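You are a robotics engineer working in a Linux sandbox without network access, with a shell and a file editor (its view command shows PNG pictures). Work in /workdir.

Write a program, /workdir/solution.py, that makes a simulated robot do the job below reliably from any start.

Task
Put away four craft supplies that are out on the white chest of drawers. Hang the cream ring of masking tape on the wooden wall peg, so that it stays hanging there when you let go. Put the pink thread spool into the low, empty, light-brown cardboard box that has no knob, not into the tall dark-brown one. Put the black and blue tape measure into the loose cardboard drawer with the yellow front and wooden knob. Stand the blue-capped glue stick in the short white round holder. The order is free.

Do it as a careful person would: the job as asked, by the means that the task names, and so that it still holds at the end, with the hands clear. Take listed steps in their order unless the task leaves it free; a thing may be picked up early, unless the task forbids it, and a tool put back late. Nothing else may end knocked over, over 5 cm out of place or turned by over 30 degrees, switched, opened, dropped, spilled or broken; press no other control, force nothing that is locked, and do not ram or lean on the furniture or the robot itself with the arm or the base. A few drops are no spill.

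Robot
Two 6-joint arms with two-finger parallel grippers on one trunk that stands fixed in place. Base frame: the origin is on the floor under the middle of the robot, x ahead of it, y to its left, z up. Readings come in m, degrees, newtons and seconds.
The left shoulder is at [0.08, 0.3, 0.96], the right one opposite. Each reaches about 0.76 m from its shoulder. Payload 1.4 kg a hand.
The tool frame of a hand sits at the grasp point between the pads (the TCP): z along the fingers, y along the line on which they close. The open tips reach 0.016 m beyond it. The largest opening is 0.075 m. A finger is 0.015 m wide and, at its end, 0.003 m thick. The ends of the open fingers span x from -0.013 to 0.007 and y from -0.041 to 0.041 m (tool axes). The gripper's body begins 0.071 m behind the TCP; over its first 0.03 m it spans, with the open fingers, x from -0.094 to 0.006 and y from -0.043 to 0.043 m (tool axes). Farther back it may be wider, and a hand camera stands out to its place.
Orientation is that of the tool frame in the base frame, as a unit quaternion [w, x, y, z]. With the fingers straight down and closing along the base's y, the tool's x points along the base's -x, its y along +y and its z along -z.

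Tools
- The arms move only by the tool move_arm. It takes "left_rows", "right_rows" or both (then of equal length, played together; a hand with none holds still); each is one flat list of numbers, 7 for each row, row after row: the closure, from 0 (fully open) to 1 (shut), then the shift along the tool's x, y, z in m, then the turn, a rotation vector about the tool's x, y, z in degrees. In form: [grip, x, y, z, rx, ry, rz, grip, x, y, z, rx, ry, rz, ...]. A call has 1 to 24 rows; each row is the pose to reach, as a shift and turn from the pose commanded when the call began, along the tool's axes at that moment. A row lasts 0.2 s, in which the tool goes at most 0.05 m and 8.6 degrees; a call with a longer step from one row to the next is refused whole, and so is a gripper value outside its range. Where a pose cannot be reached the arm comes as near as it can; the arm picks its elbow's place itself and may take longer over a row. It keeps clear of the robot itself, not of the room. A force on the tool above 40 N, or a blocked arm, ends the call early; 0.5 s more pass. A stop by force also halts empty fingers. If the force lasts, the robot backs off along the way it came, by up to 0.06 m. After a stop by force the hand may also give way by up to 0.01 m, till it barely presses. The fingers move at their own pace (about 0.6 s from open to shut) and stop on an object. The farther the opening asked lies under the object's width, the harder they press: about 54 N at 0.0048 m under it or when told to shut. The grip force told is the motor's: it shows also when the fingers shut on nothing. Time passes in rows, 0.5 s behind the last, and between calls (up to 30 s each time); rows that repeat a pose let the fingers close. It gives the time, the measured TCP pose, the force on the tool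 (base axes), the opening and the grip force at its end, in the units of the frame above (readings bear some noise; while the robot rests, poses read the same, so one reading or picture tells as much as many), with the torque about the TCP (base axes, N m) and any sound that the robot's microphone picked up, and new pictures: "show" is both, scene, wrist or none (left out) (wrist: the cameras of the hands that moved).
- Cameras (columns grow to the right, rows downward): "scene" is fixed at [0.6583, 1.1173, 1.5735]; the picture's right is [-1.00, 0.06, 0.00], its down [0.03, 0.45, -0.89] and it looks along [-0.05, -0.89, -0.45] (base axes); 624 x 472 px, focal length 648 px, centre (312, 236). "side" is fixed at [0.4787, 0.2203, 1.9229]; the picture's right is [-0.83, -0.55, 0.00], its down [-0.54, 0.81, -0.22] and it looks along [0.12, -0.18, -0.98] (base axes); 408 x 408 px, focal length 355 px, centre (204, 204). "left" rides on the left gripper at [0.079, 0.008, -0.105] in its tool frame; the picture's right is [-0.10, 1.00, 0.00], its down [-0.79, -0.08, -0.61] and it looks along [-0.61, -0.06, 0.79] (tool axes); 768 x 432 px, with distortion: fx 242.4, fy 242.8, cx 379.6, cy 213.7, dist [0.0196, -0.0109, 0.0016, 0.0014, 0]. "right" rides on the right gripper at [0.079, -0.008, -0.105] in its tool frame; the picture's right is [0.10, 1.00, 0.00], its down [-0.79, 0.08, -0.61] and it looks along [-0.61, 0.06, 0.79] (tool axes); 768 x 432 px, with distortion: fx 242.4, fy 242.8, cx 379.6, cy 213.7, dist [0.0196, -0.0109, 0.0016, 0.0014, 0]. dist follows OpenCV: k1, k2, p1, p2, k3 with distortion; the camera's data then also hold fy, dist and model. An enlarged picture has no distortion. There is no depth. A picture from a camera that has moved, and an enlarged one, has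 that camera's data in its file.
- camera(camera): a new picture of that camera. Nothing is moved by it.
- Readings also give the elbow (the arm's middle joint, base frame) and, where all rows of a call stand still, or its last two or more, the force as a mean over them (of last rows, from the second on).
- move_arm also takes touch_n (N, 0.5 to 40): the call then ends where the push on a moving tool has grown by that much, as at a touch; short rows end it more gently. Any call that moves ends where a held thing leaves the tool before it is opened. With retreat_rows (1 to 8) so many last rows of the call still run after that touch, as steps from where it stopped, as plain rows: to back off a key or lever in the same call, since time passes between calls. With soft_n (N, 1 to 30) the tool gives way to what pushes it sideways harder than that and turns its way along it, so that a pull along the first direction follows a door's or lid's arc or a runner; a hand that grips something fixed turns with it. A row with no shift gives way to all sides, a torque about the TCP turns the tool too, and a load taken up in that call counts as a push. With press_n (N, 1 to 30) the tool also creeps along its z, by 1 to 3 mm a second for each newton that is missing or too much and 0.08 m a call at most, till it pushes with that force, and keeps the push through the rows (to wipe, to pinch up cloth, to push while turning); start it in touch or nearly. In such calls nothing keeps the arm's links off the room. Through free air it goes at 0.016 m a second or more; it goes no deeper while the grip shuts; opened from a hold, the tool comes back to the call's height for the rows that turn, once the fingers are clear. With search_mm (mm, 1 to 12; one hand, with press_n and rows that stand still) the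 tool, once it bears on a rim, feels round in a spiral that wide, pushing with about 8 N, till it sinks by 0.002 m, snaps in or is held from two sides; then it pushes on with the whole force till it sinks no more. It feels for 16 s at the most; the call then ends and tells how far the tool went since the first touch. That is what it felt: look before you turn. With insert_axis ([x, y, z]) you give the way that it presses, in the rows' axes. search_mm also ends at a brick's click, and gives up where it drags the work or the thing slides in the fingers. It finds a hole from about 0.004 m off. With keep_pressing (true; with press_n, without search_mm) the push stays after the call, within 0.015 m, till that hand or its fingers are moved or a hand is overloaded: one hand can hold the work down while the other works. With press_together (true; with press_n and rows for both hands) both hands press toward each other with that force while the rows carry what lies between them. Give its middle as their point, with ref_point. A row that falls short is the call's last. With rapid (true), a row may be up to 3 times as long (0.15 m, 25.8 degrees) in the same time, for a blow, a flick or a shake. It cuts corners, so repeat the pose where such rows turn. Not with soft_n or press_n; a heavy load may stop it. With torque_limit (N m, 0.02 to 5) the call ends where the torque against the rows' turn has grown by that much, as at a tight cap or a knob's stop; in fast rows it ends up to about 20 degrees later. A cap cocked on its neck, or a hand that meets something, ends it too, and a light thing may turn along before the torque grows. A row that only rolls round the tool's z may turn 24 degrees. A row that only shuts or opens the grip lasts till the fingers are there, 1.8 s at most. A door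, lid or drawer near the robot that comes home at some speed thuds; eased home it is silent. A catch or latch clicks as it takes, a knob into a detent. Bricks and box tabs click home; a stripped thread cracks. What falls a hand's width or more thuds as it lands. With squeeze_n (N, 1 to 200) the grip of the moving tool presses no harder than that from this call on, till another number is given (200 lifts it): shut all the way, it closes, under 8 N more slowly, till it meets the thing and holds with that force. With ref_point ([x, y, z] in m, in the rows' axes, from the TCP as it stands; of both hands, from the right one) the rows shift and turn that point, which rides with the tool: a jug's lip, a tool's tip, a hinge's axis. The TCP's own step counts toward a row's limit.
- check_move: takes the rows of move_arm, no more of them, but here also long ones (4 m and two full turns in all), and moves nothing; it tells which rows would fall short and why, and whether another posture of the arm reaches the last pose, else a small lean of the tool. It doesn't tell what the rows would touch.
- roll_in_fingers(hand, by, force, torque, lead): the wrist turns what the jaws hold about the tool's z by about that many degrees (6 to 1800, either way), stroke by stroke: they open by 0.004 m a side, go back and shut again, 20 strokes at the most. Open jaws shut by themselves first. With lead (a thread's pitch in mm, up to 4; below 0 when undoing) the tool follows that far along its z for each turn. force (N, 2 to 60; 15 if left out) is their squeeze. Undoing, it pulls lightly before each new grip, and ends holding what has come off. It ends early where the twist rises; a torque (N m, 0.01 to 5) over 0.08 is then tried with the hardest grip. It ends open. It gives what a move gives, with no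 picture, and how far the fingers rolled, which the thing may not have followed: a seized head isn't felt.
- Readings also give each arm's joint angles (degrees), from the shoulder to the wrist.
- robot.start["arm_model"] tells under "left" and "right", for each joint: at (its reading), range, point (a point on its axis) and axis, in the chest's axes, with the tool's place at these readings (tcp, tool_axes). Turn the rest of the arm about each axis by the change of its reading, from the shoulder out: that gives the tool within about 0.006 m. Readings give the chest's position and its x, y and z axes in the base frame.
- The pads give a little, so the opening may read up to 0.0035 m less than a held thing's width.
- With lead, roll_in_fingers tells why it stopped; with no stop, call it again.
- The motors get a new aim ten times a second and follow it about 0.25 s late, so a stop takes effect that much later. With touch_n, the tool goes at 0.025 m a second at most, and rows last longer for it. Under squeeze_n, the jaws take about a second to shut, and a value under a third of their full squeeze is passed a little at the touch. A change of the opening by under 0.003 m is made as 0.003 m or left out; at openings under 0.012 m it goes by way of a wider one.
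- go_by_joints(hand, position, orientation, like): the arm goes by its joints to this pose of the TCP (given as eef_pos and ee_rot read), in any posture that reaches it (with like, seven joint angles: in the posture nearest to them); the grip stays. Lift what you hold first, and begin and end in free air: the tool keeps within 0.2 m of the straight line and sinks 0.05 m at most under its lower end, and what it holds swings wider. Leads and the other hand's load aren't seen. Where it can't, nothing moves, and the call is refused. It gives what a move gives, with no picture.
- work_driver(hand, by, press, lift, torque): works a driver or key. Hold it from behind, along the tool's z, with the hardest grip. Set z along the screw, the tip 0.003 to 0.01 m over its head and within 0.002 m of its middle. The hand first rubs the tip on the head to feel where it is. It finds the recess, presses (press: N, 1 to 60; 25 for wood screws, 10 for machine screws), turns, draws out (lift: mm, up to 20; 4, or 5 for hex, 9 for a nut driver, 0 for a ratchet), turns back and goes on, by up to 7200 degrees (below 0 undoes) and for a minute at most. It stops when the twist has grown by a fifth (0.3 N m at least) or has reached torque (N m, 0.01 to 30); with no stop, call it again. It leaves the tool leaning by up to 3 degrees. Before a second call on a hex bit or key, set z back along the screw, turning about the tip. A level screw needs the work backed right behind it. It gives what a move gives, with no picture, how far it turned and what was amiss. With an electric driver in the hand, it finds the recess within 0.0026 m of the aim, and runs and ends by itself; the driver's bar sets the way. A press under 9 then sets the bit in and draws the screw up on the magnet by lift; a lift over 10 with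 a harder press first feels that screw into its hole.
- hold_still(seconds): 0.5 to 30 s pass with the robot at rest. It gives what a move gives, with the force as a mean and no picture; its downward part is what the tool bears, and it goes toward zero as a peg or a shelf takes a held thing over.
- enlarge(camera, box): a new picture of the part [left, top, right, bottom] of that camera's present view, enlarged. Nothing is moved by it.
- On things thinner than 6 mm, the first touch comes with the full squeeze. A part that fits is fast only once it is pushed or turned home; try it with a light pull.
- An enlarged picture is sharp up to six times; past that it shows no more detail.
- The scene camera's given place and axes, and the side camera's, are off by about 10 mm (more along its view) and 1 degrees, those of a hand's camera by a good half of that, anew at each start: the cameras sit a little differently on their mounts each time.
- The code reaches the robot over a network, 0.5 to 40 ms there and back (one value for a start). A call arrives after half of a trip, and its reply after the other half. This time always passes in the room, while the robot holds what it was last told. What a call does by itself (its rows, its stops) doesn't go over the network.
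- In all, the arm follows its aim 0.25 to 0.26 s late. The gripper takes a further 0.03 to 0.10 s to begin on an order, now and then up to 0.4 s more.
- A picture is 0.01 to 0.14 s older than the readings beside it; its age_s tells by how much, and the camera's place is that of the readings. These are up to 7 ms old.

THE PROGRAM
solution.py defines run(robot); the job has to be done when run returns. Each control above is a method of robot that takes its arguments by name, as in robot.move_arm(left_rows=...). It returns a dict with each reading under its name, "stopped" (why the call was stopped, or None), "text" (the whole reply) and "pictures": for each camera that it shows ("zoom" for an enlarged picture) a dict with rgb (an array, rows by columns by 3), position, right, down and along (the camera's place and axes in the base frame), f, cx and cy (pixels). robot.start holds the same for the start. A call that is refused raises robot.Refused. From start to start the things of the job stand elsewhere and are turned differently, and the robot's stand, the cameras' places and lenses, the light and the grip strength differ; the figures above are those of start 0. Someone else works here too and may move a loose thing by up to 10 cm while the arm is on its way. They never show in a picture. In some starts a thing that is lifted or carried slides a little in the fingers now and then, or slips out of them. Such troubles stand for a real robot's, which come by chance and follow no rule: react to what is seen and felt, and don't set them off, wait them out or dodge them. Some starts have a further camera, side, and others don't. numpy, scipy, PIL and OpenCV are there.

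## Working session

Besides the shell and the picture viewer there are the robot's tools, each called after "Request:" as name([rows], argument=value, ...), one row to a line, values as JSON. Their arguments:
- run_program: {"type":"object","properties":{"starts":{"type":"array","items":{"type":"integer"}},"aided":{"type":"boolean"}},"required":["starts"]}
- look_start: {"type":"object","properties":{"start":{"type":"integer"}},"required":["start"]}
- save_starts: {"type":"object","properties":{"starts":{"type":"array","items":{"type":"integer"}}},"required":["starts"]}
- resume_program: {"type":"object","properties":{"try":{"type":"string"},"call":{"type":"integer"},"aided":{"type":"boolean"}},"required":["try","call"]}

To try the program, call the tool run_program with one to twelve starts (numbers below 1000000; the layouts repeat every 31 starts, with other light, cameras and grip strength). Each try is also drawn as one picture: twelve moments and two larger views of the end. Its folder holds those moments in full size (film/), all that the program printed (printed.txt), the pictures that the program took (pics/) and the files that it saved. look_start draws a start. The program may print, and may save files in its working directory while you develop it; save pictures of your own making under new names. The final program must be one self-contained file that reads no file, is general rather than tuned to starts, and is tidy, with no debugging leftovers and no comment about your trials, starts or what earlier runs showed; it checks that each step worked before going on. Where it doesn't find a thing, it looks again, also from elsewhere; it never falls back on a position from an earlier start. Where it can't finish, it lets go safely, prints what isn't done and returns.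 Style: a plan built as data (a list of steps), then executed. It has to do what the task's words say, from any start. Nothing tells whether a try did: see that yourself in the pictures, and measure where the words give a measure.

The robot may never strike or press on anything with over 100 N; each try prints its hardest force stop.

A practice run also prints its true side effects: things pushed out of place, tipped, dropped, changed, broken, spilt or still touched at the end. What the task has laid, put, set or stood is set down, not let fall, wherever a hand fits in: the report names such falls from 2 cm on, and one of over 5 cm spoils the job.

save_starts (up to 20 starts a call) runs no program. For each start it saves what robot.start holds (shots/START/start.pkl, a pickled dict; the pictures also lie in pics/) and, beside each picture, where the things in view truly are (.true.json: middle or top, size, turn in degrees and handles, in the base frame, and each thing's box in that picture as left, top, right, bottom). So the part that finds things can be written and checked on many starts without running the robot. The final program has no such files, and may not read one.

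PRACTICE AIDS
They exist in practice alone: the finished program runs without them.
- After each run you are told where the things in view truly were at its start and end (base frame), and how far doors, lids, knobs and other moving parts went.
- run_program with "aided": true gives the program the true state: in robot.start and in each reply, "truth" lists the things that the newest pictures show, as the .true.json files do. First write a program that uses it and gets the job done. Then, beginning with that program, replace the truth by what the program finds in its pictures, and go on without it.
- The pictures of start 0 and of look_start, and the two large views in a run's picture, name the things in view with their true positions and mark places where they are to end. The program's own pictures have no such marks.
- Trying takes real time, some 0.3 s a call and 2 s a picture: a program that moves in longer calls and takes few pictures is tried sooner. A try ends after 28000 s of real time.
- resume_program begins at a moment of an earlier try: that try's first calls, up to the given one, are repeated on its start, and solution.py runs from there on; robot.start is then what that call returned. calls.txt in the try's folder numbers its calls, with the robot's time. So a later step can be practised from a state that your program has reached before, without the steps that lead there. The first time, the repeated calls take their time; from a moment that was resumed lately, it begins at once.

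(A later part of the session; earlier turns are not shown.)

```bash
cd /workdir; ls; ls src dev runs; wc -l src/*.py dev/*.py; cat src/a_geom.py
```

```text
dev
pics
runs
shots
solution.py
src
start0
view
dev:
armerr.py
cams.pkl
e1.py
e2.py
e3.py
e4.py
explib.py
fingers.py
fingers2.py
fitcams.py
kin.py
lib.py
mm.py
mont.py
shapefit.py
shapefit2.py
summ.py
zoomcheck.py

runs:
003_start0
004_start0
005_start0
005_start1
005_start22
005_start3
005_start8
005_start9
006_start8

src:
a_geom.py
b_cat.py
c_pic.py
  175 src/a_geom.py
   39 src/b_cat.py
  172 src/c_pic.py
   11 dev/armerr.py
   20 dev/e1.py
   22 dev/e2.py
   19 dev/e3.py
   16 dev/e4.py
   61 dev/explib.py
   29 dev/fingers.py
   16 dev/fingers2.py
   37 dev/fitcams.py
   40 dev/kin.py
   37 dev/lib.py
    8 dev/mm.py
   12 dev/mont.py
   30 dev/shapefit.py
   23 dev/shapefit2.py
   15 dev/summ.py
   13 dev/zoomcheck.py
  795 total
"""Put away four craft supplies with a two-armed robot.

Everything is seen through the hand cameras.  Shape models of the chest, the things on it
and the robot's own fingers are matched to every picture, which tells both where the things
are and where the hand truly is.  Grasps and paths are planned against the same models.
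"""
import itertools
from dataclasses import dataclass, field

import cv2
import numpy as np
from scipy import ndimage
from scipy.spatial import ConvexHull
from scipy.spatial.transform import Rotation

MM = 0.001
DEG = np.pi / 180
X, Y, Z = np.eye(3)


# ---------------------------------------------------------------------------------------------
# Poses: 4 x 4 matrices, alone or in stacks
# ---------------------------------------------------------------------------------------------

def pose(place=(0, 0, 0), turn=(0, 0, 0)):
    """The pose at `place`, turned by the rotation vector `turn`."""
    place, turn = np.broadcast_arrays(np.asarray(place, float), np.asarray(turn, float))
    T = np.zeros(place.shape[:-1] + (4, 4))
    T[..., :3, :3] = Rotation.from_rotvec(turn.reshape(-1, 3).copy()).as_matrix().reshape(place.shape + (3,))
    T[..., :3, 3] = place
    T[..., 3, 3] = 1
    return T


def turned(axis, angle):
    return pose(turn=np.multiply.outer(angle, axis))


def frame(place, *axes):
    T = pose(place)
    T[:3, :3] = Rotation.from_matrix(np.column_stack(axes)).as_matrix()
    return T


def inv(T):
    return np.linalg.inv(T)


def apply(T, points):
    return points @ np.swapaxes(T[..., :3, :3], -1, -2) + T[..., None, :3, 3]


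def turn_of(T):
    return Rotation.from_matrix(T[..., :3, :3]).as_rotvec()


def norm(v):
    return np.linalg.norm(v, axis=-1)


def unit(v):
    return v / np.maximum(norm(v), 1e-12)[..., None]


def dot(a, b):
    return (a * b).sum(-1)


def twists(T):
    """World twists (columns: velocity at the origin, spin) of shifts along and turns about T's axes."""
    R = T[:3, :3]
    return np.block([[R, np.cross(T[:3, 3], R.T).T], [np.zeros((3, 3)), R]])


# ---------------------------------------------------------------------------------------------
# Shapes: convex parts, which may be hollow
# ---------------------------------------------------------------------------------------------

class Hull:
    """A convex polyhedron with its face planes and sample points along its edges."""

    def __init__(self, corners):
        self.corners = np.asarray(corners, float)
        hull = ConvexHull(self.corners)
        self.planes = np.unique(hull.equations.round(7), axis=0)
        spacing = np.clip(norm(np.ptp(self.corners, axis=0)) / 60, 1.5 * MM, 5 * MM)
        samples = []
        for i, (corner_ids, others) in enumerate(zip(hull.simplices, hull.neighbors)):
            for k, j in enumerate(others):
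                n1, n2 = hull.equations[i, :3], hull.equations[j, :3]
                if i < j and n1 @ n2 < 0.9999:
                    a, b = self.corners[np.delete(corner_ids, k)]
                    count = int(np.ceil(norm(b - a) / spacing))
                    along = unit(b - a)
                    samples += [(a + (b - a) * (s + 0.5) / count, along, n1, n2) for s in range(count)]
        self.edges = np.array(samples)

    def distance(self, points):
        return (points @ self.planes[:, :3].T + self.planes[:, 3]).max(-1)

    def span(self, origin, rays):
        """Where rays enter and leave the hull; those that miss it leave before they enter."""
        slope = rays @ self.planes[:, :3].T
        slope[slope == 0] = 1e-12
        t = -(self.planes[:, :3] @ origin + self.planes[:, 3]) / slope
        return np.where(slope < 0, t, 0).max(1), np.where(slope > 0, t, np.inf).min(1)


class Part:
    """A convex piece of one colour, less a convex cavity that is lined with another."""

    def __init__(self, colour, corners, cavity=None, lining=None):
        self.colour, self.lining = colour, lining or colour
        self.outer = Hull(corners)
        self.cavity = None if cavity is None else Hull(cavity)
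        self.low, self.high = self.outer.corners.min(0), self.outer.corners.max(0)
        self.centre = (self.low + self.high) / 2
        self.radius = norm(self.outer.corners - self.centre).max()

    def distance(self, points):
        """Distance of points from the part, exact near faces and a little short near edges."""
        distance = self.outer.distance(points)
        if self.cavity:
            walls = self.cavity.planes[np.abs(self.cavity.planes[:, 2]) < 0.5]
            inside = -(points @ walls[:, :3].T + walls[:, 3]).max(-1)
            floor = self.cavity.corners[:, 2].min()
            if floor > self.low[2]:
                inside = np.minimum(inside, points[..., 2] - floor)
            distance = np.maximum(distance, inside)
        return distance

    def hit(self, origin, rays):
        """How far each ray gets (infinite for a miss) and whether it ends on the lining."""
        near, far = self.outer.span(origin, rays)
        lined = np.zeros(len(rays), bool)
        if self.cavity:
            enter, leave = self.cavity.span(origin, rays)
            lined = (enter < leave) & (enter < near + 0.1 * MM) & (leave > near)
            near = np.where(lined, leave, near)
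        return np.where(near < far - 0.1 * MM, near, np.inf), lined

    def outline(self, eye):
        """Edge samples (point, direction) that may show from `eye`: silhouettes and sharp edges."""
        e = self.outer.edges
        sight = eye - e[:, 0]
        front1, front2 = dot(sight, e[:, 2]) > 0, dot(sight, e[:, 3]) > 0
        edges = e[(front1 != front2) | (front1 & (dot(e[:, 2], e[:, 3]) < 0.5))]
        if self.cavity:
            e = self.cavity.edges
            edges = np.concatenate([edges, e[dot(e[:, 2], e[:, 3]) < 0.5]])
        return edges[:, :2]


def prism(outline, bottom, top):
    """Corners, in metres, of an upright prism given in millimetres."""
    return np.array([(x, y, z) for z in (bottom, top) for x, y in outline]) * MM


def circle(diameter, x=0, y=0, sides=32):
    angles = np.arange(sides) * 2 * np.pi / sides
    return np.column_stack([np.cos(angles), np.sin(angles)]) * diameter / 2 + (x, y)


def oblong(length, width, x=0, y=0):
    return np.array([(-1, -1), (1, -1), (1, 1), (-1, 1)]) * (length / 2, width / 2) + (x, y)


def open_box(colour, length, width, height, wall):
    return Part(colour, prism(oblong(length, width), 0, height),
                prism(oblong(length - 2 * wall, width - 2 * wall), wall, height))


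def cup(colour, diameter, height, wall, lining=None, floor=None):
    return Part(colour, prism(circle(diameter), 0, height),
                prism(circle(diameter - 2 * wall), wall if floor is None else floor, height), lining)
```

```bash
cd /workdir; cat src/b_cat.py src/c_pic.py
```

```text
def on_edge(corners):
    """Stands a prism on its side, so that its outline lies in the x-z plane."""
    return corners[:, [0, 2, 1]]


def finger(side):
    """One finger's parts in the tool frame, with the jaws shut."""
    def section(z, back, inner, outer):
        return [(x * MM, side * y * MM, z * MM) for x in (back, 7) for y in (inner, outer)]
    cuts = [section(16, -6, 0.1, 2.1), section(-12, -30, 0.75, 7), section(-55, -69, 3.9, 25)]
    return [Part('black', cuts[0] + cuts[1]), Part('black', cuts[1] + cuts[2]),
            Part('black', section(-55, -95, 4, 25) + section(-68, -95, 4, 25))]


TOP = 0.84
CHEST_DEPTH, CHEST_WIDTH = 0.472, 0.894
MEASURE_OUTLINE = np.vstack([circle(67, 0, 33.5)[:17], [(-33.5, 4), (-30, 0), (30, 0), (33.5, 4)]])
SHAPES = {
    'chest': [Part('white', prism(oblong(CHEST_DEPTH / MM, CHEST_WIDTH / MM, CHEST_DEPTH / MM / 2, -CHEST_WIDTH / MM / 2), -1, 0))],
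    'ring': [cup('cream', 112, 25, 18, 'tan', floor=0)],
    'spool': [Part('pink', prism(circle(27, sides=20), 3.5, 36.5)),
              Part('grey', prism(circle(30, sides=20), 0, 3.5)),
              Part('grey', prism(circle(30, sides=20), 36.5, 40))],
    'glue': [Part('blue', np.vstack([prism(circle(24.5, sides=20), 61, 94), prism(circle(18, sides=20), 96, 97)])),
             Part('grey', prism(circle(24, sides=20), 0, 61))],
    'measure': [Part('black', on_edge(prism(MEASURE_OUTLINE, -15, 15))),
                Part('blue', on_edge(prism(circle(54, 0, 34, 24), -16, 16)))],
    'box': [open_box('tan', 100, 80, 50, 2.5)],
    'drawer': [open_box('tan', 104, 78, 54, 2.5), Part('yellow', prism(oblong(1, 80, 52.5), 0, 55))],
    'holder': [cup('grey', 72, 95, 3, 'tan')],
    'tumbler': [cup('sky', 70, 130, 3)],
    'tall box': [open_box('brown', 95, 70, 108, 6)],
    'peg': [Part('wood', prism(oblong(11, 60, 5.5), -50, 50)),
            Part('wood', apply(turned(Y, -90 * DEG), prism(circle(12, sides=16), 0, 80)))],
}
FINGERS = {side: finger(side) for side in (1, -1)}
PALM = [Part('black', prism(oblong(101, 90, -43.5), -95, -66))]


# ---------------------------------------------------------------------------------------------
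# Pictures and colours
# ---------------------------------------------------------------------------------------------

# Each colour as ranges of log(red / green), log(blue / green) and log(brightness), all taken
# against the white of the chest top.
COLOURS = {
    'white': [(-0.03, 0.03), (-0.04, 0.04), (-0.25, 1)],
    'grey': [(-0.03, 0.06), (-0.09, 0.03), (-1.0, 1)],
    'cream': [(0.01, 0.07), (-0.17, -0.09), (-0.9, 1)],
    'tan': [(0.14, 0.31), (-0.55, -0.25), (-1.9, -0.2)],
    'yellow': [(0.12, 0.21), (-0.80, -0.52), (-1.7, -0.2)],
    'blue': [(-0.50, -0.15), (0.30, 0.80), (-1.9, -0.2)],
    'sky': [(-0.22, -0.09), (0.04, 0.16), (-1.0, 0.1)],
    'pink': [(0.38, 0.70), (0.06, 0.30), (-1.7, -0.2)],
    'black': [(-0.04, 0.08), (-0.10, 0.08), (-9, -1.1)],
    'brown': [(0.35, 0.50), (-0.62, -0.38), (-1.8, -0.5)],
    'wood': [(0.21, 0.34), (-0.50, -0.30), (-1.7, -0.4)],
}
COLOUR_NAMES = list(COLOURS)
COLOUR_SLACK = (0.035, 0.045, 0.15)
NOTHING = -1


def sample(image, pixels):
    """The image's values at pixel positions of any shape; beyond the border, the border's."""
    flat = pixels.reshape(-1, 2).astype(np.float32)
    padded = np.zeros((len(flat) // 1024 + 1, 1024, 2), np.float32)
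    padded.reshape(-1, 2)[:len(flat)] = flat
    values = cv2.remap(image, padded, None, cv2.INTER_LINEAR, borderMode=cv2.BORDER_REPLICATE)
    return values.reshape(-1, *image.shape[2:])[:len(flat)].reshape(pixels.shape[:-1] + image.shape[2:])


class Picture:
    """A picture freed of distortion, colour cast and exposure, with the camera's pose."""

    def __init__(self, data):
        self.camera = frame(data['position'], data['right'], data['down'], data['along'])
        self.focal = np.array([data['f'], data.get('fy', data['f'])])
        self.centre = np.array([data['cx'], data['cy']]) - 0.5
        rgb = np.asarray(data['rgb'], np.float32)
        self.size = np.array(rgb.shape[1::-1])
        if 'dist' in data:
            K = np.vstack([np.column_stack([np.diag(self.focal), self.centre]), Z])
            maps = cv2.initUndistortRectifyMap(K, np.asarray(data['dist'], float), None, K, tuple(self.size), cv2.CV_32FC1)
            rgb = cv2.remap(rgb, *maps, cv2.INTER_CUBIC, borderMode=cv2.BORDER_REPLICATE).clip(0, 255)
        self.rgb = cv2.GaussianBlur(rgb, (0, 0), 0.6)
        log = np.log(self.rgb + 10)
        self.tone = np.dstack([log[..., 0] - log[..., 1], log[..., 2] - log[..., 1], log.mean(-1)])
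        self.tone -= self.white_point()
        weighted = self.tone * np.float32([1.5, 1.5, 1])
        dx, dy = (cv2.Sobel(weighted, cv2.CV_32F, i, 1 - i, scale=1 / 8) for i in (1, 0))
        self.structure = np.dstack([dot(dx, dx), 2 * dot(dx, dy), dot(dy, dy)])
        self.maps = {}

    def white_point(self):
        tone, rgb = self.tone[::3, ::3].reshape(-1, 3), self.rgb[::3, ::3].reshape(-1, 3)
        neutral = norm(tone[:, :2]) < 0.25
        level = np.percentile(tone[neutral, 2], 96)
        unclipped = tone[neutral & (rgb.max(1) < 245)]
        bright = unclipped[unclipped[:, 2] >= np.percentile(unclipped[:, 2], 88)]
        return np.float32([*np.median(bright[:, :2], axis=0), level])

    def colour(self, index, blur=0):
        """How well each pixel agrees with a colour, from 0 to 1."""
        if (index, blur) not in self.maps:
            if blur:
                agreement = cv2.GaussianBlur(self.colour(index), (0, 0), blur)
            else:
                low, high = np.float32(COLOURS[COLOUR_NAMES[index]]).T
                beyond = (self.tone - self.tone.clip(low, high)) / np.float32(COLOUR_SLACK)
                agreement = 1 / (1 + dot(beyond, beyond))
            self.maps[index, blur] = agreement
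        return self.maps[index, blur]

    def agreement(self, colours, pixels, blur=0):
        """Agreement of pixels (first axis: as `colours`) with their colours; 0 for NOTHING."""
        result = np.zeros(pixels.shape[:-1], np.float32)
        for index in np.unique(colours[colours != NOTHING]):
            result[colours == index] = sample(self.colour(index, blur), pixels[colours == index])
        return result

    def contrast(self, pixels, direction):
        """How fast the picture changes at pixels along directions."""
        dx, dy = np.moveaxis(direction, -1, 0)
        return np.sqrt(np.maximum(dot(sample(self.structure, pixels), np.stack([dx * dx, dx * dy, dy * dy], -1)), 0))

    def project(self, local):
        """Pixels of points given in the camera's frame."""
        return local[..., :2] / np.maximum(local[..., 2:], 1e-3) * self.focal + self.centre

    def rays(self, pixels):
        flat = (pixels - self.centre) / self.focal
        return unit(np.concatenate([flat, np.ones_like(flat[..., :1])], -1))

    def shows(self, pixels, border=4):
        return ((pixels > border) & (pixels < self.size - 1 - border)).all(-1)


def cast(bodies, rays):
    """Casts rays from the camera at bodies, given as (parts, pose in the camera's frame).

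    Gives for each ray the distance, the colour and the index of the body that it meets.
    """
    depth, colour, owner = np.full(len(rays), np.inf), np.full(len(rays), NOTHING), np.full(len(rays), NOTHING)
    for index, (parts, T) in enumerate(bodies):
        origin, local = inv(T)[:3, 3], rays @ T[:3, :3]
        for part in parts:
            toward = part.centre - origin
            ahead = np.maximum(local @ toward, 0)
            near = np.flatnonzero(toward @ toward - ahead ** 2 < part.radius ** 2)
            if len(near):
                distance, lined = part.hit(origin, local[near])
                closer = distance < depth[near]
                near = near[closer]
                depth[near], owner[near] = distance[closer], index
                colour[near] = np.where(lined[closer], COLOUR_NAMES.index(part.lining), COLOUR_NAMES.index(part.colour))
    return depth, colour, owner


class Outline:
    """The edges that some of the bodies should show in a picture, as sample points."""

    def __init__(self, picture, bodies, wanted):
        found = [(i, part.outline(inv(bodies[i][1])[:3, 3])) for i in wanted for part in bodies[i][0]]
        owner = np.concatenate([np.full(len(edges), i) for i, edges in found])
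        own = np.concatenate([edges for _, edges in found])
        T = np.array([T for _, T in bodies])[owner]
        local, along = np.einsum('nij,nkj->kni', T[:, :3, :3], own)
        local += T[:, :3, 3]
        pixel = picture.project(local)
        tangent = unit(picture.project(local + 1e-5 * along) - pixel)
        keep = np.flatnonzero((local[:, 2] > 0.02) & picture.shows(pixel))
        cells = np.column_stack([pixel[keep] // 3, np.abs(tangent[keep, 0]) > 0.7, owner[keep]])
        keep = keep[np.unique(cells, axis=0, return_index=True)[1]]
        self.in_frame = np.bincount(owner[keep], minlength=len(bodies))
        depth = cast(bodies, unit(local[keep]))[0]
        keep = keep[depth > norm(local[keep]) - 2.5 * MM]
        normal = tangent[keep] @ [[0, 1], [-1, 0]]
        sides = pixel[keep, None] + np.array([[-2], [2]]) * normal[:, None]
        _, colours, owners = (a.reshape(-1, 2) for a in cast(bodies, picture.rays(sides.reshape(-1, 2))))
        mine = owners == owner[keep, None]
        flip, real = ~mine[:, 0], mine.any(1)
        normal[flip], colours[flip] = -normal[flip], colours[flip, ::-1]
        keep = keep[real]
        self.owner, self.point, self.local, self.pixel = owner[keep], own[keep, 0], local[keep], pixel[keep]
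        self.normal, (self.inside, self.outside) = normal[real], colours[real].T

    def boundary_score(self, picture, pixels, blur):
        """How well colours change across each point, for points put at pixels (points, guesses, 2)."""
        step = self.normal[:, None] * max(blur, 1.5)
        inside = np.where(self.inside != self.outside, self.inside, NOTHING)
        change = picture.agreement(inside, pixels - step, blur) - picture.agreement(inside, pixels + step, blur)
        return change * picture.shows(pixels, 0)

    def nearby_edges(self, picture, reach):
        """The picture's edges along each point's normal: their offsets and how well they suit."""
        steps = np.arange(-reach - 1, reach + 2)
        normal = self.normal[:, None]
        pixels = self.pixel[:, None] + steps[:, None] * normal
        across = picture.contrast(pixels, normal)
        clean = np.maximum(across - picture.contrast(pixels, normal @ [[0, 1], [-1, 0]]) - 0.008, 0)
        suit = clean / (clean + 0.04) * picture.shows(pixels, 2)
        suit *= np.maximum(*(picture.agreement(self.inside, pixels - k * normal) for k in (1.5, 2.5)))
        alike = picture.agreement(np.where(self.inside != self.outside, self.inside, NOTHING), pixels + 2.5 * normal)
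        suit *= 1 - 0.6 * alike
        before, here, after = across[:, :-2], across[:, 1:-1], across[:, 2:]
        peak = (here > before) & (here >= after)
        shift = np.where(peak, 0.5 * (before - after) / np.minimum(before - 2 * here + after, -1e-9), 0)
        return steps[1:-1] + shift, suit[:, 1:-1] * peak
```

```bash
cd /workdir; cat dev/lib.py dev/kin.py dev/explib.py dev/fingers.py dev/fitcams.py
```

```text
import pickle,glob,json,sys,os,time
for _f in sorted(glob.glob('/workdir/src/[a-z]_*.py')):
    if os.path.basename(_f)[0]<=os.environ.get('UPTO','z'): exec(compile(open(_f).read(),_f,'exec'))
np.set_printoptions(precision=3,suppress=True,linewidth=170)
NAMES={'masking tape':'ring','thread spool':'spool','brown cardboard box':'box','tape measure':'measure','unfitted cardboard drawer':'drawer','glue stick':'glue','short cardboard holder':'holder'}
def true_poses(truth):
    out={}
    for t in truth:
        if t['name']=='wall peg': out['peg']=np.array(t['top'])
        n=NAMES.get(t['name'])
        if n and 'centre' in t:
            c=np.array(t['centre']); yaw=t['yaw']*DEG; c[2]=t['foot_top_z'][0]
            if n=='drawer': yaw-=np.pi/2; c[:2]-=0.008*np.array([np.cos(yaw),np.sin(yaw)])
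            out[n]=pose(c,Z*yaw)
    return out
def overlay(pic,o,scale=1,im=None):
    im=cv2.resize(pic.rgb[:,:,::-1].astype(np.uint8),None,fx=scale,fy=scale,interpolation=cv2.INTER_CUBIC) if im is None else im
    for p in o.pixel:
        u,v=((p+0.5)*scale).astype(int); im[v:v+1+(scale>1),u:u+1+(scale>1)]=(0,255,0)
    return im
def grid(ims,n,path):
    H=max(i.shape[0] for i in ims);W=max(i.shape[1] for i in ims); o=[]
    for i in ims:
        c=np.zeros((H,W,3),np.uint8); c[:i.shape[0],:i.shape[1]]=i; o.append(c)
    while len(o)%n:o.append(np.zeros_like(o[0]))
    cv2.imwrite(path,np.vstack([np.hstack(o[i:i+n]) for i in range(0,len(o),n)]))
def read_tool(o,h):
    w,x,y,z=o[h+'_ee_rot']; return pose(o[h+'_eef_pos'],Rotation.from_quat([x,y,z,w]).as_rotvec())
def nominal_mount(start,h):
    m=start['arm_model'][h]; d=start['pictures'][h]
    return inv(frame(np.add(m['tcp'],start['chest position']),*m['tool_axes']))@frame(d['position'],d['right'],d['down'],d['along'])
def hand_bodies(M,width):
    C=inv(M); return [(FINGERS[s],C@pose(Y*s*width/2)) for s in (1,-1)]+[(PALM,C)]
def pix_jac(pic,local,normal):
    z=local[:,2]; g=normal*pic.focal/z[:,None]; return np.column_stack([g,-dot(g,local[:,:2])/z])
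def match(off,suit,pred,sig):
    d=off-pred[:,None]; sc=suit*np.exp(-0.5*(d/sig)**2); k=sc.argmax(1); i=np.arange(len(k)); return off[i,k],sc[i,k]
import numpy as np
from scipy.spatial.transform import Rotation as Rot

def rot(v):
    return Rot.from_rotvec(v).as_matrix()
def rotvec(R):
    return Rot.from_matrix(R).as_rotvec()
def quat2R(q):
    return Rot.from_quat([q[1],q[2],q[3],q[0]]).as_matrix()
def R2quat(R):
    q=Rot.from_matrix(R).as_quat(); return [q[3],q[0],q[1],q[2]]
def tool_R(az,tilt,roll=0.0):
    """az: heading (deg) ; tilt: fingers lean toward the heading; roll about tool z"""
    R0=np.diag([-1.,1,-1])
    return rot([0,0,np.radians(az)])@rot([0,-np.radians(tilt),0])@R0@rot([0,0,np.radians(roll)])
IDX=[0,1,3,4,5,6]
class Kin:
    def __init__(s,start,side):
        m=start['arm_model'][side]; o=np.array(start['chest position'])
        s.q0=np.radians(np.array(m['at'])[IDX]); s.lim=np.radians(np.array(m['range'])[IDX])
        s.pt=np.array(m['point'])[IDX]+o; s.ax=np.array(m['axis'])[IDX]; s.ax/=np.linalg.norm(s.ax,axis=1)[:,None]
        s.p0=np.array(m['tcp'])+o; U,_,V=np.linalg.svd(np.array(m['tool_axes']).T); s.R0=U@V
    def fk(s,q,frames=False):
        R=np.eye(3);t=np.zeros(3);F=[]
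        for i in range(6):
            F.append((R@s.pt[i]+t,R@s.ax[i]))
            Ri=rot(s.ax[i]*(q[i]-s.q0[i])); t=t+R@(s.pt[i]-Ri@s.pt[i]); R=R@Ri
        if frames: return R@s.p0+t,R@s.R0,F
        return R@s.p0+t,R@s.R0
    def jac(s,q):
        p,R,F=s.fk(q,True)
        return p,R,np.array([np.r_[np.cross(a,p-o),a] for o,a in F]).T
    def ik(s,p,R,q=None):
        q=s.q0.copy() if q is None else q.copy()
        for _ in range(100):
            pp,RR,J=s.jac(q); e=np.r_[p-pp,0.3*rotvec(R@RR.T)]; J[3:]*=.3
            if np.linalg.norm(e)<1e-5: return q,True
            d=np.linalg.solve(J.T@J+1e-4*np.eye(6),J.T@e); d*=min(1,.3/np.abs(d).max())
            q=np.clip(q+d,s.lim[:,0],s.lim[:,1])
        return q,False
import pickle, time
class Rec:
    def __init__(s,robot):
        s.r=robot; s.log=[('start',{},robot.start)]; s.last=dict(robot.start)
        s.K={h:Kin(robot.start,h) for h in ('left','right')}
        s.grip={'left':0.0,'right':0.0}
    def call(s,name,tag=None,**kw):
        out=getattr(s.r,name)(**kw); s.log.append((tag or name,kw,out))
        s.last.update({k:v for k,v in out.items() if k!='pictures'}); return out
    def pose(s,h): return np.array(s.last[h+'_eef_pos']),quat2R(s.last[h+'_ee_rot'])
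    def q(s,h): return np.radians(np.array(s.last[h+'_joint angles'])[IDX])
    def rows(s,h,poses,grip=None,**kw):
        if grip is not None: s.grip[h]=grip
        p0,R0=s.pose(h); out=None
        for i in range(0,len(poses),24):
            rows=[]
            for p,R in poses[i:i+24]:
                rows+=[s.grip[h],*(R0.T@(p-p0)),*np.degrees(rotvec(R0.T@R))]
            out=s.call('move_arm',**{h+'_rows':[float(x) for x in rows]},**kw); p0,R0=poses[min(i+23,len(poses)-1)]
            if out['stopped']: print('STOP',out['stopped']); break
        return out
    def line(s,h,p,R,step=0.04,hold=1,**kw):
        p=np.array(p,float); p0,R0=s.pose(h); w=rotvec(R0.T@R)
        n=int(max(1,np.ceil(np.linalg.norm(p-p0)/step),np.ceil(np.degrees(np.linalg.norm(w))/8)))
        poses=[(p0+(p-p0)*t,R0@rot(w*t)) for t in np.arange(1,n+1)/n]+[(p,R)]*hold
        out=s.rows(h,poses,**kw); pm,Rm=s.pose(h)
        0 and print(h,'to',np.round(p,3),'err mm',np.round((pm-p)*1e3,1),'deg',np.round(np.degrees(rotvec(Rm@R.T)),2),'F',s.last[h+'_wrist_force'],'q',np.round(np.degrees(s.q(h)),1))
        return out
    def save(s): pickle.dump(s.log,open('log.pkl','wb'))
def jmove(s,h,p,R,hold=1,**kw):
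    K=s.K[h]; q0=s.q(h); q1,ok=K.ik(np.array(p,float),R)
    if not ok: print('UNREACHABLE',h,p); return None
    n=1
    while True:
        P=[K.fk(q0+(q1-q0)*t) for t in np.arange(0,n+1)/n]
        if all(np.linalg.norm(a[0]-b[0])<0.04 and np.degrees(np.linalg.norm(rotvec(a[1].T@b[1])))<7.5 for a,b in zip(P,P[1:])): break
        n+=1
    out=s.rows(h,P[1:]+[P[-1]]*hold,**kw); pm,Rm=s.pose(h)
    0 and print(h,'to',np.round(p,3),'err mm',np.round((pm-p)*1e3,1),'deg',np.round(np.degrees(rotvec(Rm@R.T)),2))
    return out
Rec.jmove=jmove
def project(pic,X):
    X=np.atleast_2d(X)-pic['position']; c=np.stack([X@pic['right'],X@pic['down'],X@pic['along']],-1)
    x,y=c[:,0]/c[:,2],c[:,1]/c[:,2]
    if 'dist' in pic:
        k1,k2,p1,p2,k3=pic['dist']; r2=x*x+y*y; g=1+r2*(k1+r2*(k2+r2*k3))
        x,y=x*g+2*p1*x*y+p2*(r2+2*x*x),y*g+p1*(r2+2*y*y)+2*p2*x*y
    return np.stack([pic['f']*x+pic['cx'],pic.get('fy',pic['f'])*y+pic['cy']],-1)
def zoom(s,cam,pic,X,half,tag=None):
    u,v=project(pic,np.array(X))[0]; H,W=pic['rgb'].shape[:2]; hw,hh=half,half*H/W
    u=np.clip(u,hw,W-hw); v=np.clip(v,hh,H-hh)
    return s.call('enlarge',tag=tag,camera=cam,box=[int(u-hw),int(v-hh),int(u+hw),int(v+hh)])
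Rec.zoom=zoom
def qmove(s,h,q1,hold=2,**kw):
    p,R=s.K[h].fk(np.radians(q1)); K=s.K[h]; q0=s.q(h); q1=np.radians(q1); n=1
    while True:
        P=[K.fk(q0+(q1-q0)*t) for t in np.arange(0,n+1)/n]
        if all(np.linalg.norm(a[0]-b[0])<0.04 and np.degrees(np.linalg.norm(rotvec(a[1].T@b[1])))<7.5 for a,b in zip(P,P[1:])): break
        n+=1
    return s.rows(h,P[1:]+[P[-1]]*hold,**kw)
Rec.qmove=qmove
exec(open('/workdir/dev/lib.py').read())
rng=np.random.default_rng(0)
def fit_mount(pics,M0,width=0.075):
    M=M0.copy(); sig=np.r_[[5*MM,5*MM,9*MM],[0.6*DEG]*3]
    o=Outline(pics[0],hand_bodies(M,width),[0,1]); keepz=o.point[:,2]>-0.066
    mu=np.zeros(6); S=np.diag(sig**2)*1.5
    for blur in (8,8,4,4,2,2):
        xs=rng.multivariate_normal(mu,S,500); L=apply(inv(pose(xs[:,:3],xs[:,3:])),o.local)
        sc=sum(o.boundary_score(p,p.project(L).swapaxes(0,1),blur)[keepz].mean(0) for p in pics)/len(pics)-0.003*((xs/sig)**2).sum(1)
        e=xs[np.argsort(-sc)[:40]]; mu=e.mean(0); S=np.cov(e.T)*1.5
    x=mu
    for s in (3,2,1.5,1,1):
        M=M0@pose(x[:3],x[3:]); H=np.diag(sig**-2); b=-x/sig**2
        for p in pics:
            o=Outline(p,hand_bodies(M,width),[0,1]); off,suit=o.nearby_edges(p,8); r,w=match(off,suit,np.zeros(len(off)),s)
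            w=w*(o.outside==NOTHING)*(o.point[:,2]>-0.066); g=pix_jac(p,o.local,o.normal); J=-np.c_[g,np.cross(o.local,g)]; w=w*0.15/len(pics)
            H+=J.T@(J*w[:,None]); b+=J.T@(w*r)
        x=x+np.linalg.solve(H,b)
    return M0@pose(x[:3],x[3:]),x
if __name__=='__main__':
    ims=[];xs=[]
    for s in sorted(int(x) for x in os.listdir('/workdir/shots')):
        d=pickle.load(open(f'/workdir/shots/{s}/start.pkl','rb'))
        for h in('left','right'):
            p=Picture(d['pictures'][h]); M,x=fit_mount([p],nominal_mount(d,h)); xs.append(x/np.r_[[MM]*3,[DEG]*3])
            if len(ims)<4: ims.append(overlay(p,Outline(p,hand_bodies(M,0.075),[0,1,2]),2)[300:,350:1250])
    xs=np.array(xs); print(nominal_mount(d,'left'))
    for k in (0,1): print(xs[k::2].mean(0),xs[k::2].std(0),np.abs(xs[k::2]).max(0))
    grid(ims,2,'/workdir/view/a.png')
__name__='x'
exec(open('/workdir/dev/fingers.py').read())
def room(T):
    o=T['peg']-[0.792,0.255,1.121]; W=dict(T)
    W['chest']=pose(o+[0.368,0.1785,0.84]); W['tumbler']=pose(o+[0.74,0.10,0.84]); W['tall box']=pose(o+[0.77,-0.15,0.84],Z*np.pi/2); W['peg']=pose(o+[0.832,0.255,1.115])
    return W
def fit_cam(p,W,M,width=0.075,coarse=True,C=None):
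    names=list(W); C=p.camera@inv(p.M0)@M if C is None else C
    B=lambda C:[(SHAPES[n],inv(C)@W[n]) for n in names]+hand_bodies(M,width)
    sig=np.r_[[8*MM]*3,[3*DEG]*3]; want=range(len(names))
    if coarse:
        o=Outline(p,B(C),want); cnt=np.bincount(o.owner); wt=1/np.sqrt(cnt[o.owner]); wt/=wt.sum()
        mu=np.zeros(6); S=np.diag(sig**2)
        for blur in (12,8,8,4,4,2,2):
            xs=rng.multivariate_normal(mu,S,500); L=apply(inv(pose(xs[:,:3],xs[:,3:])),o.local)
            sc=wt@o.boundary_score(p,p.project(L).swapaxes(0,1),blur)-0.002*((xs/sig)**2).sum(1)
            e=xs[np.argsort(-sc)[:30]]; mu=e.mean(0); S=np.cov(e.T)*2
        C=C@pose(mu[:3],mu[3:])
    for s in (3,2,1.5,1,1):
        o=Outline(p,B(C),want); off,suit=o.nearby_edges(p,8); r,w=match(off,suit,np.zeros(len(off)),s)
        g=pix_jac(p,o.local,o.normal); J=-np.c_[g,np.cross(o.local,g)]; w=w*0.15
        H=np.diag(sig**-2)+J.T@(J*w[:,None]); d=np.linalg.solve(H,J.T@(w*r)); C=C@pose(d[:3],d[3:])
    return C,np.linalg.inv(H),o,r,w/0.15,names
def main():
    out=[];ims=[]
    for run in sorted(glob.glob('/workdir/runs/005_start*')):
        L=pickle.load(open(run+'/log.pkl','rb')); st=L[0][2]; W=room(true_poses(sum([o.get('truth',[]) for t,k,o in L],[])))
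        for h in('left','right'):
            E=[(t,o) for t,k,o in L if t in('survey','near') and h in o['pictures']]
            pics=[Picture(o['pictures'][h]) for t,o in E]; M0=nominal_mount(st,h); M,x=fit_mount(pics[::2],M0)
            for p,(t,rep) in zip(pics,E):
                p.M0=M0; C,cov,o,r,w,names=fit_cam(p,W,M)
                out.append(dict(run=run,h=h,rep=rep,st=st,M=M,M0=M0,C=C,cov=cov,W=W,q=w.mean(),read=p.camera@inv(M0)))
                if run.endswith('t22'): ims.append(overlay(p,o))
        print(run,np.round([d['q'] for d in out if d['run']==run],2))
    pickle.dump(out,open('/workdir/dev/cams.pkl','wb')); grid([ims[i] for i in(0,2,5,8,13,17)],2,'/workdir/view/a.png')
if len(sys.argv)>1 and sys.argv[1]=='fit': main()
```

View /workdir/start0/pics/000_scene.png

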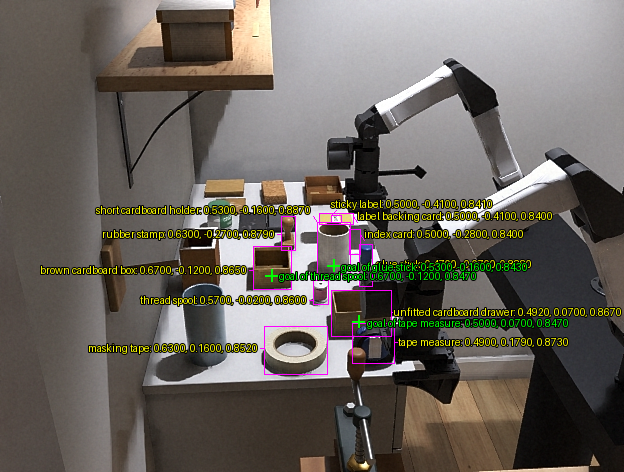

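```bash
cd /workdir; ls runs/005_start0 runs/005_start0/* | head -80; cat dev/e3.py; python -c "
import pickle
d=pickle.load(open('shots/0/start.pkl','rb'))
print(d['arm_model']); print(d.keys())
L=pickle.load(open('runs/005_start0/log.pkl','rb'))
for t,k,o in L:
    if t=='survey': print(o['text']); print(o['truth']); break
"
```

```text
runs/005_start0/calls.txt
runs/005_start0/film.png
runs/005_start0/log.pkl
runs/005_start0/printed.txt
runs/005_start0/solution.py

runs/005_start0:
calls.txt
film
film.png
log.pkl
pics
printed.txt
solution.py

runs/005_start0/film:
00_0s.png
01_6s.png
02_14s.png
03_14s.png
04_20s.png
05_27s.png
06_34s.png
07_41s.png
08_47s.png
09_47s.png
10_54s.png
11_54s.png

runs/005_start0/pics:
000_left.json
000_left.png
000_right.json
000_right.png
000_scene.json
000_scene.png
000_side.json
000_side.png
007_left.json
007_left.png
009_left.json
009_left.png
012_left.json
012_left.png
014_left.json
014_left.png
017_left.json
017_left.png
020_left.json
020_left.png
022_left.json
022_left.png
025_left.json
025_left.png
027_left.json
027_left.png
028_zoom.json
028_zoom.png
033_right.json
033_right.png
035_right.json
035_right.png
038_right.json
038_right.png
040_right.json
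040_right.png
043_right.json
043_right.png
046_right.json
046_right.png
def run(robot):
    r=Rec(robot)
    T={t['name']:np.array(t.get('centre',t.get('top'))) for t in robot.start['truth']}
    o=T['wall peg']-[0.792,0.255,1.121]
    try:
        for h,s in(('left',1),('right',-1)):
            p=r.pose(h)[0]; r.line(h,[min(p[0],0.36),p[1],1.02],tool_R(0,10)); r.qmove(h,[0,-25,105,70,90,0])
        for h,s in(('left',1),('right',-1)):
            def shot(tag): r.call('camera',tag=tag,camera=h)
            for q in ([25,-15,91,74,95,8],[45,-15,70,70,110,-60],[62,-8,68,76,122,-105],[38,-3,54,80,106,-105],[10,-20,80,75,80,0]):
                r.qmove(h,q); shot('survey')
            r.qmove(h,[15,-15,91,70,90,0])
            if h=='left': L=[([0.42,0.14,1.04],-20,15),([0.44,0.13,0.99],0,20),([0.46,0.05,1.02],-70,20),([0.52,0.11,1.02],-20,30),([0.54,0.12,1.03],-55,35),([0.50,0.15,1.12],5,70),([0.66,0.2,1.10],0,82)]
            else: L=[([0.40,-0.15,1.06],20,20),([0.45,-0.2,1.06],-10,25),([0.50,-0.08,1.04],60,25),([0.56,-0.16,1.07],15,42),([0.56,-0.14,1.06],45,40),([0.42,-0.12,1.06],10,30)]
            for p,az,tl in L:
                if r.jmove(h,np.array(p)+o,tool_R(az,tl),hold=2): shot('near')
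            if h=='left': r.zoom(h,r.log[-1][2]['pictures'][h],T['wall peg'],130,tag='peg'); r.jmove(h,[0.45,0.2,1.15],tool_R(0,60))
            r.qmove(h,[0,-25,105,70,90,0])
    finally: r.save()
{'left': {'at': [-0.21, 26.72, 0.0, 93.18, 59.98, 89.56, -0.32], 'range': [[-148.0, 173.0], [-88.0, 118.0], [0.0, 0.0], [2.0, 175.0], [-88.0, 88.0], [2.0, 178.0], [-118.0, 118.0]], 'point': [[0.06, 0.3, -0.0409], [0.08, 0.3, 0.0], [0.08, 0.3, 0.0], [0.1987, 0.3005, 0.2358], [0.441, 0.3014, 0.1657], [0.4806, 0.3015, 0.0918], [0.4412, 0.3011, 0.0564]], 'axis': [[0.0, 0.0, -1.0], [-0.0037, 1.0, 0.0], [0.0, 0.0, 0.0], [-0.0037, 1.0, 0.0], [-0.0037, 1.0, 0.0], [1.0, 0.0037, 0.002], [-0.002, 0.0077, 1.0]], 'slides': [False, False, False, False, False, False, False], 'tcp': [0.3975, 0.3002, -0.0747], 'tool_axes': [[-1.0, 0.002, -0.002], [0.002, 1.0, -0.0076], [0.002, -0.0077, -1.0]]}, 'right': {'at': [-0.23, 26.76, 0.0, 93.32, 59.85, 89.57, -0.27], 'range': [[-148.0, 173.0], [-88.0, 118.0], [0.0, 0.0], [2.0, 175.0], [-88.0, 88.0], [2.0, 178.0], [-118.0, 118.0]], 'point': [[0.06, -0.3, -0.0409], [0.08, -0.3001, 0.0], [0.08, -0.3001, 0.0], [0.1988, -0.3005, 0.2357], [0.4409, -0.3015, 0.1649], [0.4805, -0.3017, 0.0909], [0.4411, -0.3013, 0.0556]], 'axis': [[0.0, 0.0, 1.0], [0.0041, 1.0, 0.0], [0.0, 0.0, 0.0], [0.0041, 1.0, 0.0], [0.0041, 1.0, 0.0], [-1.0, 0.0041, -0.0014], [0.0014, 0.0075, -1.0]], 'slides': [False, False, False, False, False, False, False], 'tcp': [0.3973, -0.3003, -0.0755], 'tool_axes': [[-1.0, -0.0006, -0.0014], [-0.0006, 1.0, 0.0075], [0.0014, 0.0075, -1.0]]}}
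dict_keys(['stopped', 'text', 't', 'left_eef_pos', 'left_ee_rot', 'left_wrist_force', 'left_wrist_torque', 'left_grip_width', 'left_grasp_force', 'left_joint angles', 'left_elbow', 'right_eef_pos', 'right_ee_rot', 'right_wrist_force', 'right_wrist_torque', 'right_grip_width', 'right_grasp_force', 'right_joint angles', 'right_elbow', 'chest position', 'chest axes', 'pictures', 'arm_model'])
taken
[{'name': 'masking tape', 'centre': [0.63, 0.16, 0.852], 'size': [0.112, 0.112, 0.025], 'yaw': -90.0, 'tilt': 0, 'foot_top_z': [0.84, 0.865]}, {'name': 'wall peg', 'top': [0.842, 0.305, 1.121], 'size': [0.012, 0.08], 'yaw': -90.0}, {'name': 'thread spool', 'centre': [0.57, -0.02, 0.86], 'size': [0.03, 0.03, 0.04], 'yaw': -90.0, 'tilt': 0, 'foot_top_z': [0.84, 0.88]}, {'name': 'brown cardboard box', 'centre': [0.67, -0.12, 0.865], 'size': [0.1, 0.08, 0.05], 'yaw': -90.0, 'tilt': 0, 'foot_top_z': [0.84, 0.89]}, {'name': 'tape measure', 'centre': [0.49, 0.179, 0.873], 'size': [0.072, 0.032, 0.067], 'yaw': 0.0, 'tilt': 1, 'foot_top_z': [0.84, 0.907]}, {'name': 'unfitted cardboard drawer', 'centre': [0.492, 0.07, 0.867], 'size': [0.08, 0.121, 0.055], 'yaw': -90.0, 'tilt': 0, 'foot_top_z': [0.84, 0.895]}, {'name': 'glue stick', 'centre': [0.47, -0.07, 0.888], 'size': [0.025, 0.024, 0.097], 'yaw': -90.0, 'tilt': 0, 'foot_top_z': [0.84, 0.937]}, {'name': 'short cardboard holder', 'top': [0.53, -0.16, 0.843], 'size': [0.06, 0.06], 'yaw': -90.0}, {'name': 'index card', 'centre': [0.5, -0.28, 0.84], 'size': [0.127, 0.076, 0.0], 'yaw': -88.0, 'tilt': 0, 'foot_top_z': [0.84, 0.84]}, {'name': 'sticky label', 'centre': [0.5, -0.41, 0.841], 'size': [0.045, 0.022, 0.0], 'yaw': -90.0, 'tilt': 0, 'foot_top_z': [0.84, 0.841]}, {'name': 'label backing card', 'centre': [0.5, -0.41, 0.84], 'size': [0.06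, 0.085, 0.0], 'yaw': -90.0, 'tilt': 0, 'foot_top_z': [0.84, 0.84]}, {'name': 'short cardboard holder', 'centre': [0.53, -0.16, 0.887], 'size': [0.072, 0.072, 0.095], 'yaw': -90.0, 'tilt': 0, 'foot_top_z': [0.84, 0.935]}, {'name': 'cardboard offcut', 'centre': [0.499, -0.518, 0.846], 'size': [0.031, 0.032, 0.004], 'yaw': -88.0, 'tilt': 0, 'foot_top_z': [0.844, 0.848]}, {'name': 'pencil', 'centre': [0.27, 0.418, 0.764], 'size': [0.172, 0.008, 0.008], 'yaw': -4.0, 'tilt': 0, 'foot_top_z': [0.76, 0.768]}, {'name': 'press screw handle', 'centre': [0.56, 0.489, 0.998], 'handles': [[0.56, 0.442, 1.042]], 'moves': 'turns', 'axis': [0.0, 0.0, -1.0], 'pivot': [0.56, 0.51, 1.01], 'now': 0.0, 'shut_open': [0.0, 2520.0]}, {'name': 'rubber stamp', 'centre': [0.63, -0.27, 0.879], 'size': [0.062, 0.032, 0.078], 'yaw': -90.0, 'tilt': 0, 'foot_top_z': [0.84, 0.918], 'handles': [[0.63, -0.27, 0.901]]}]
```

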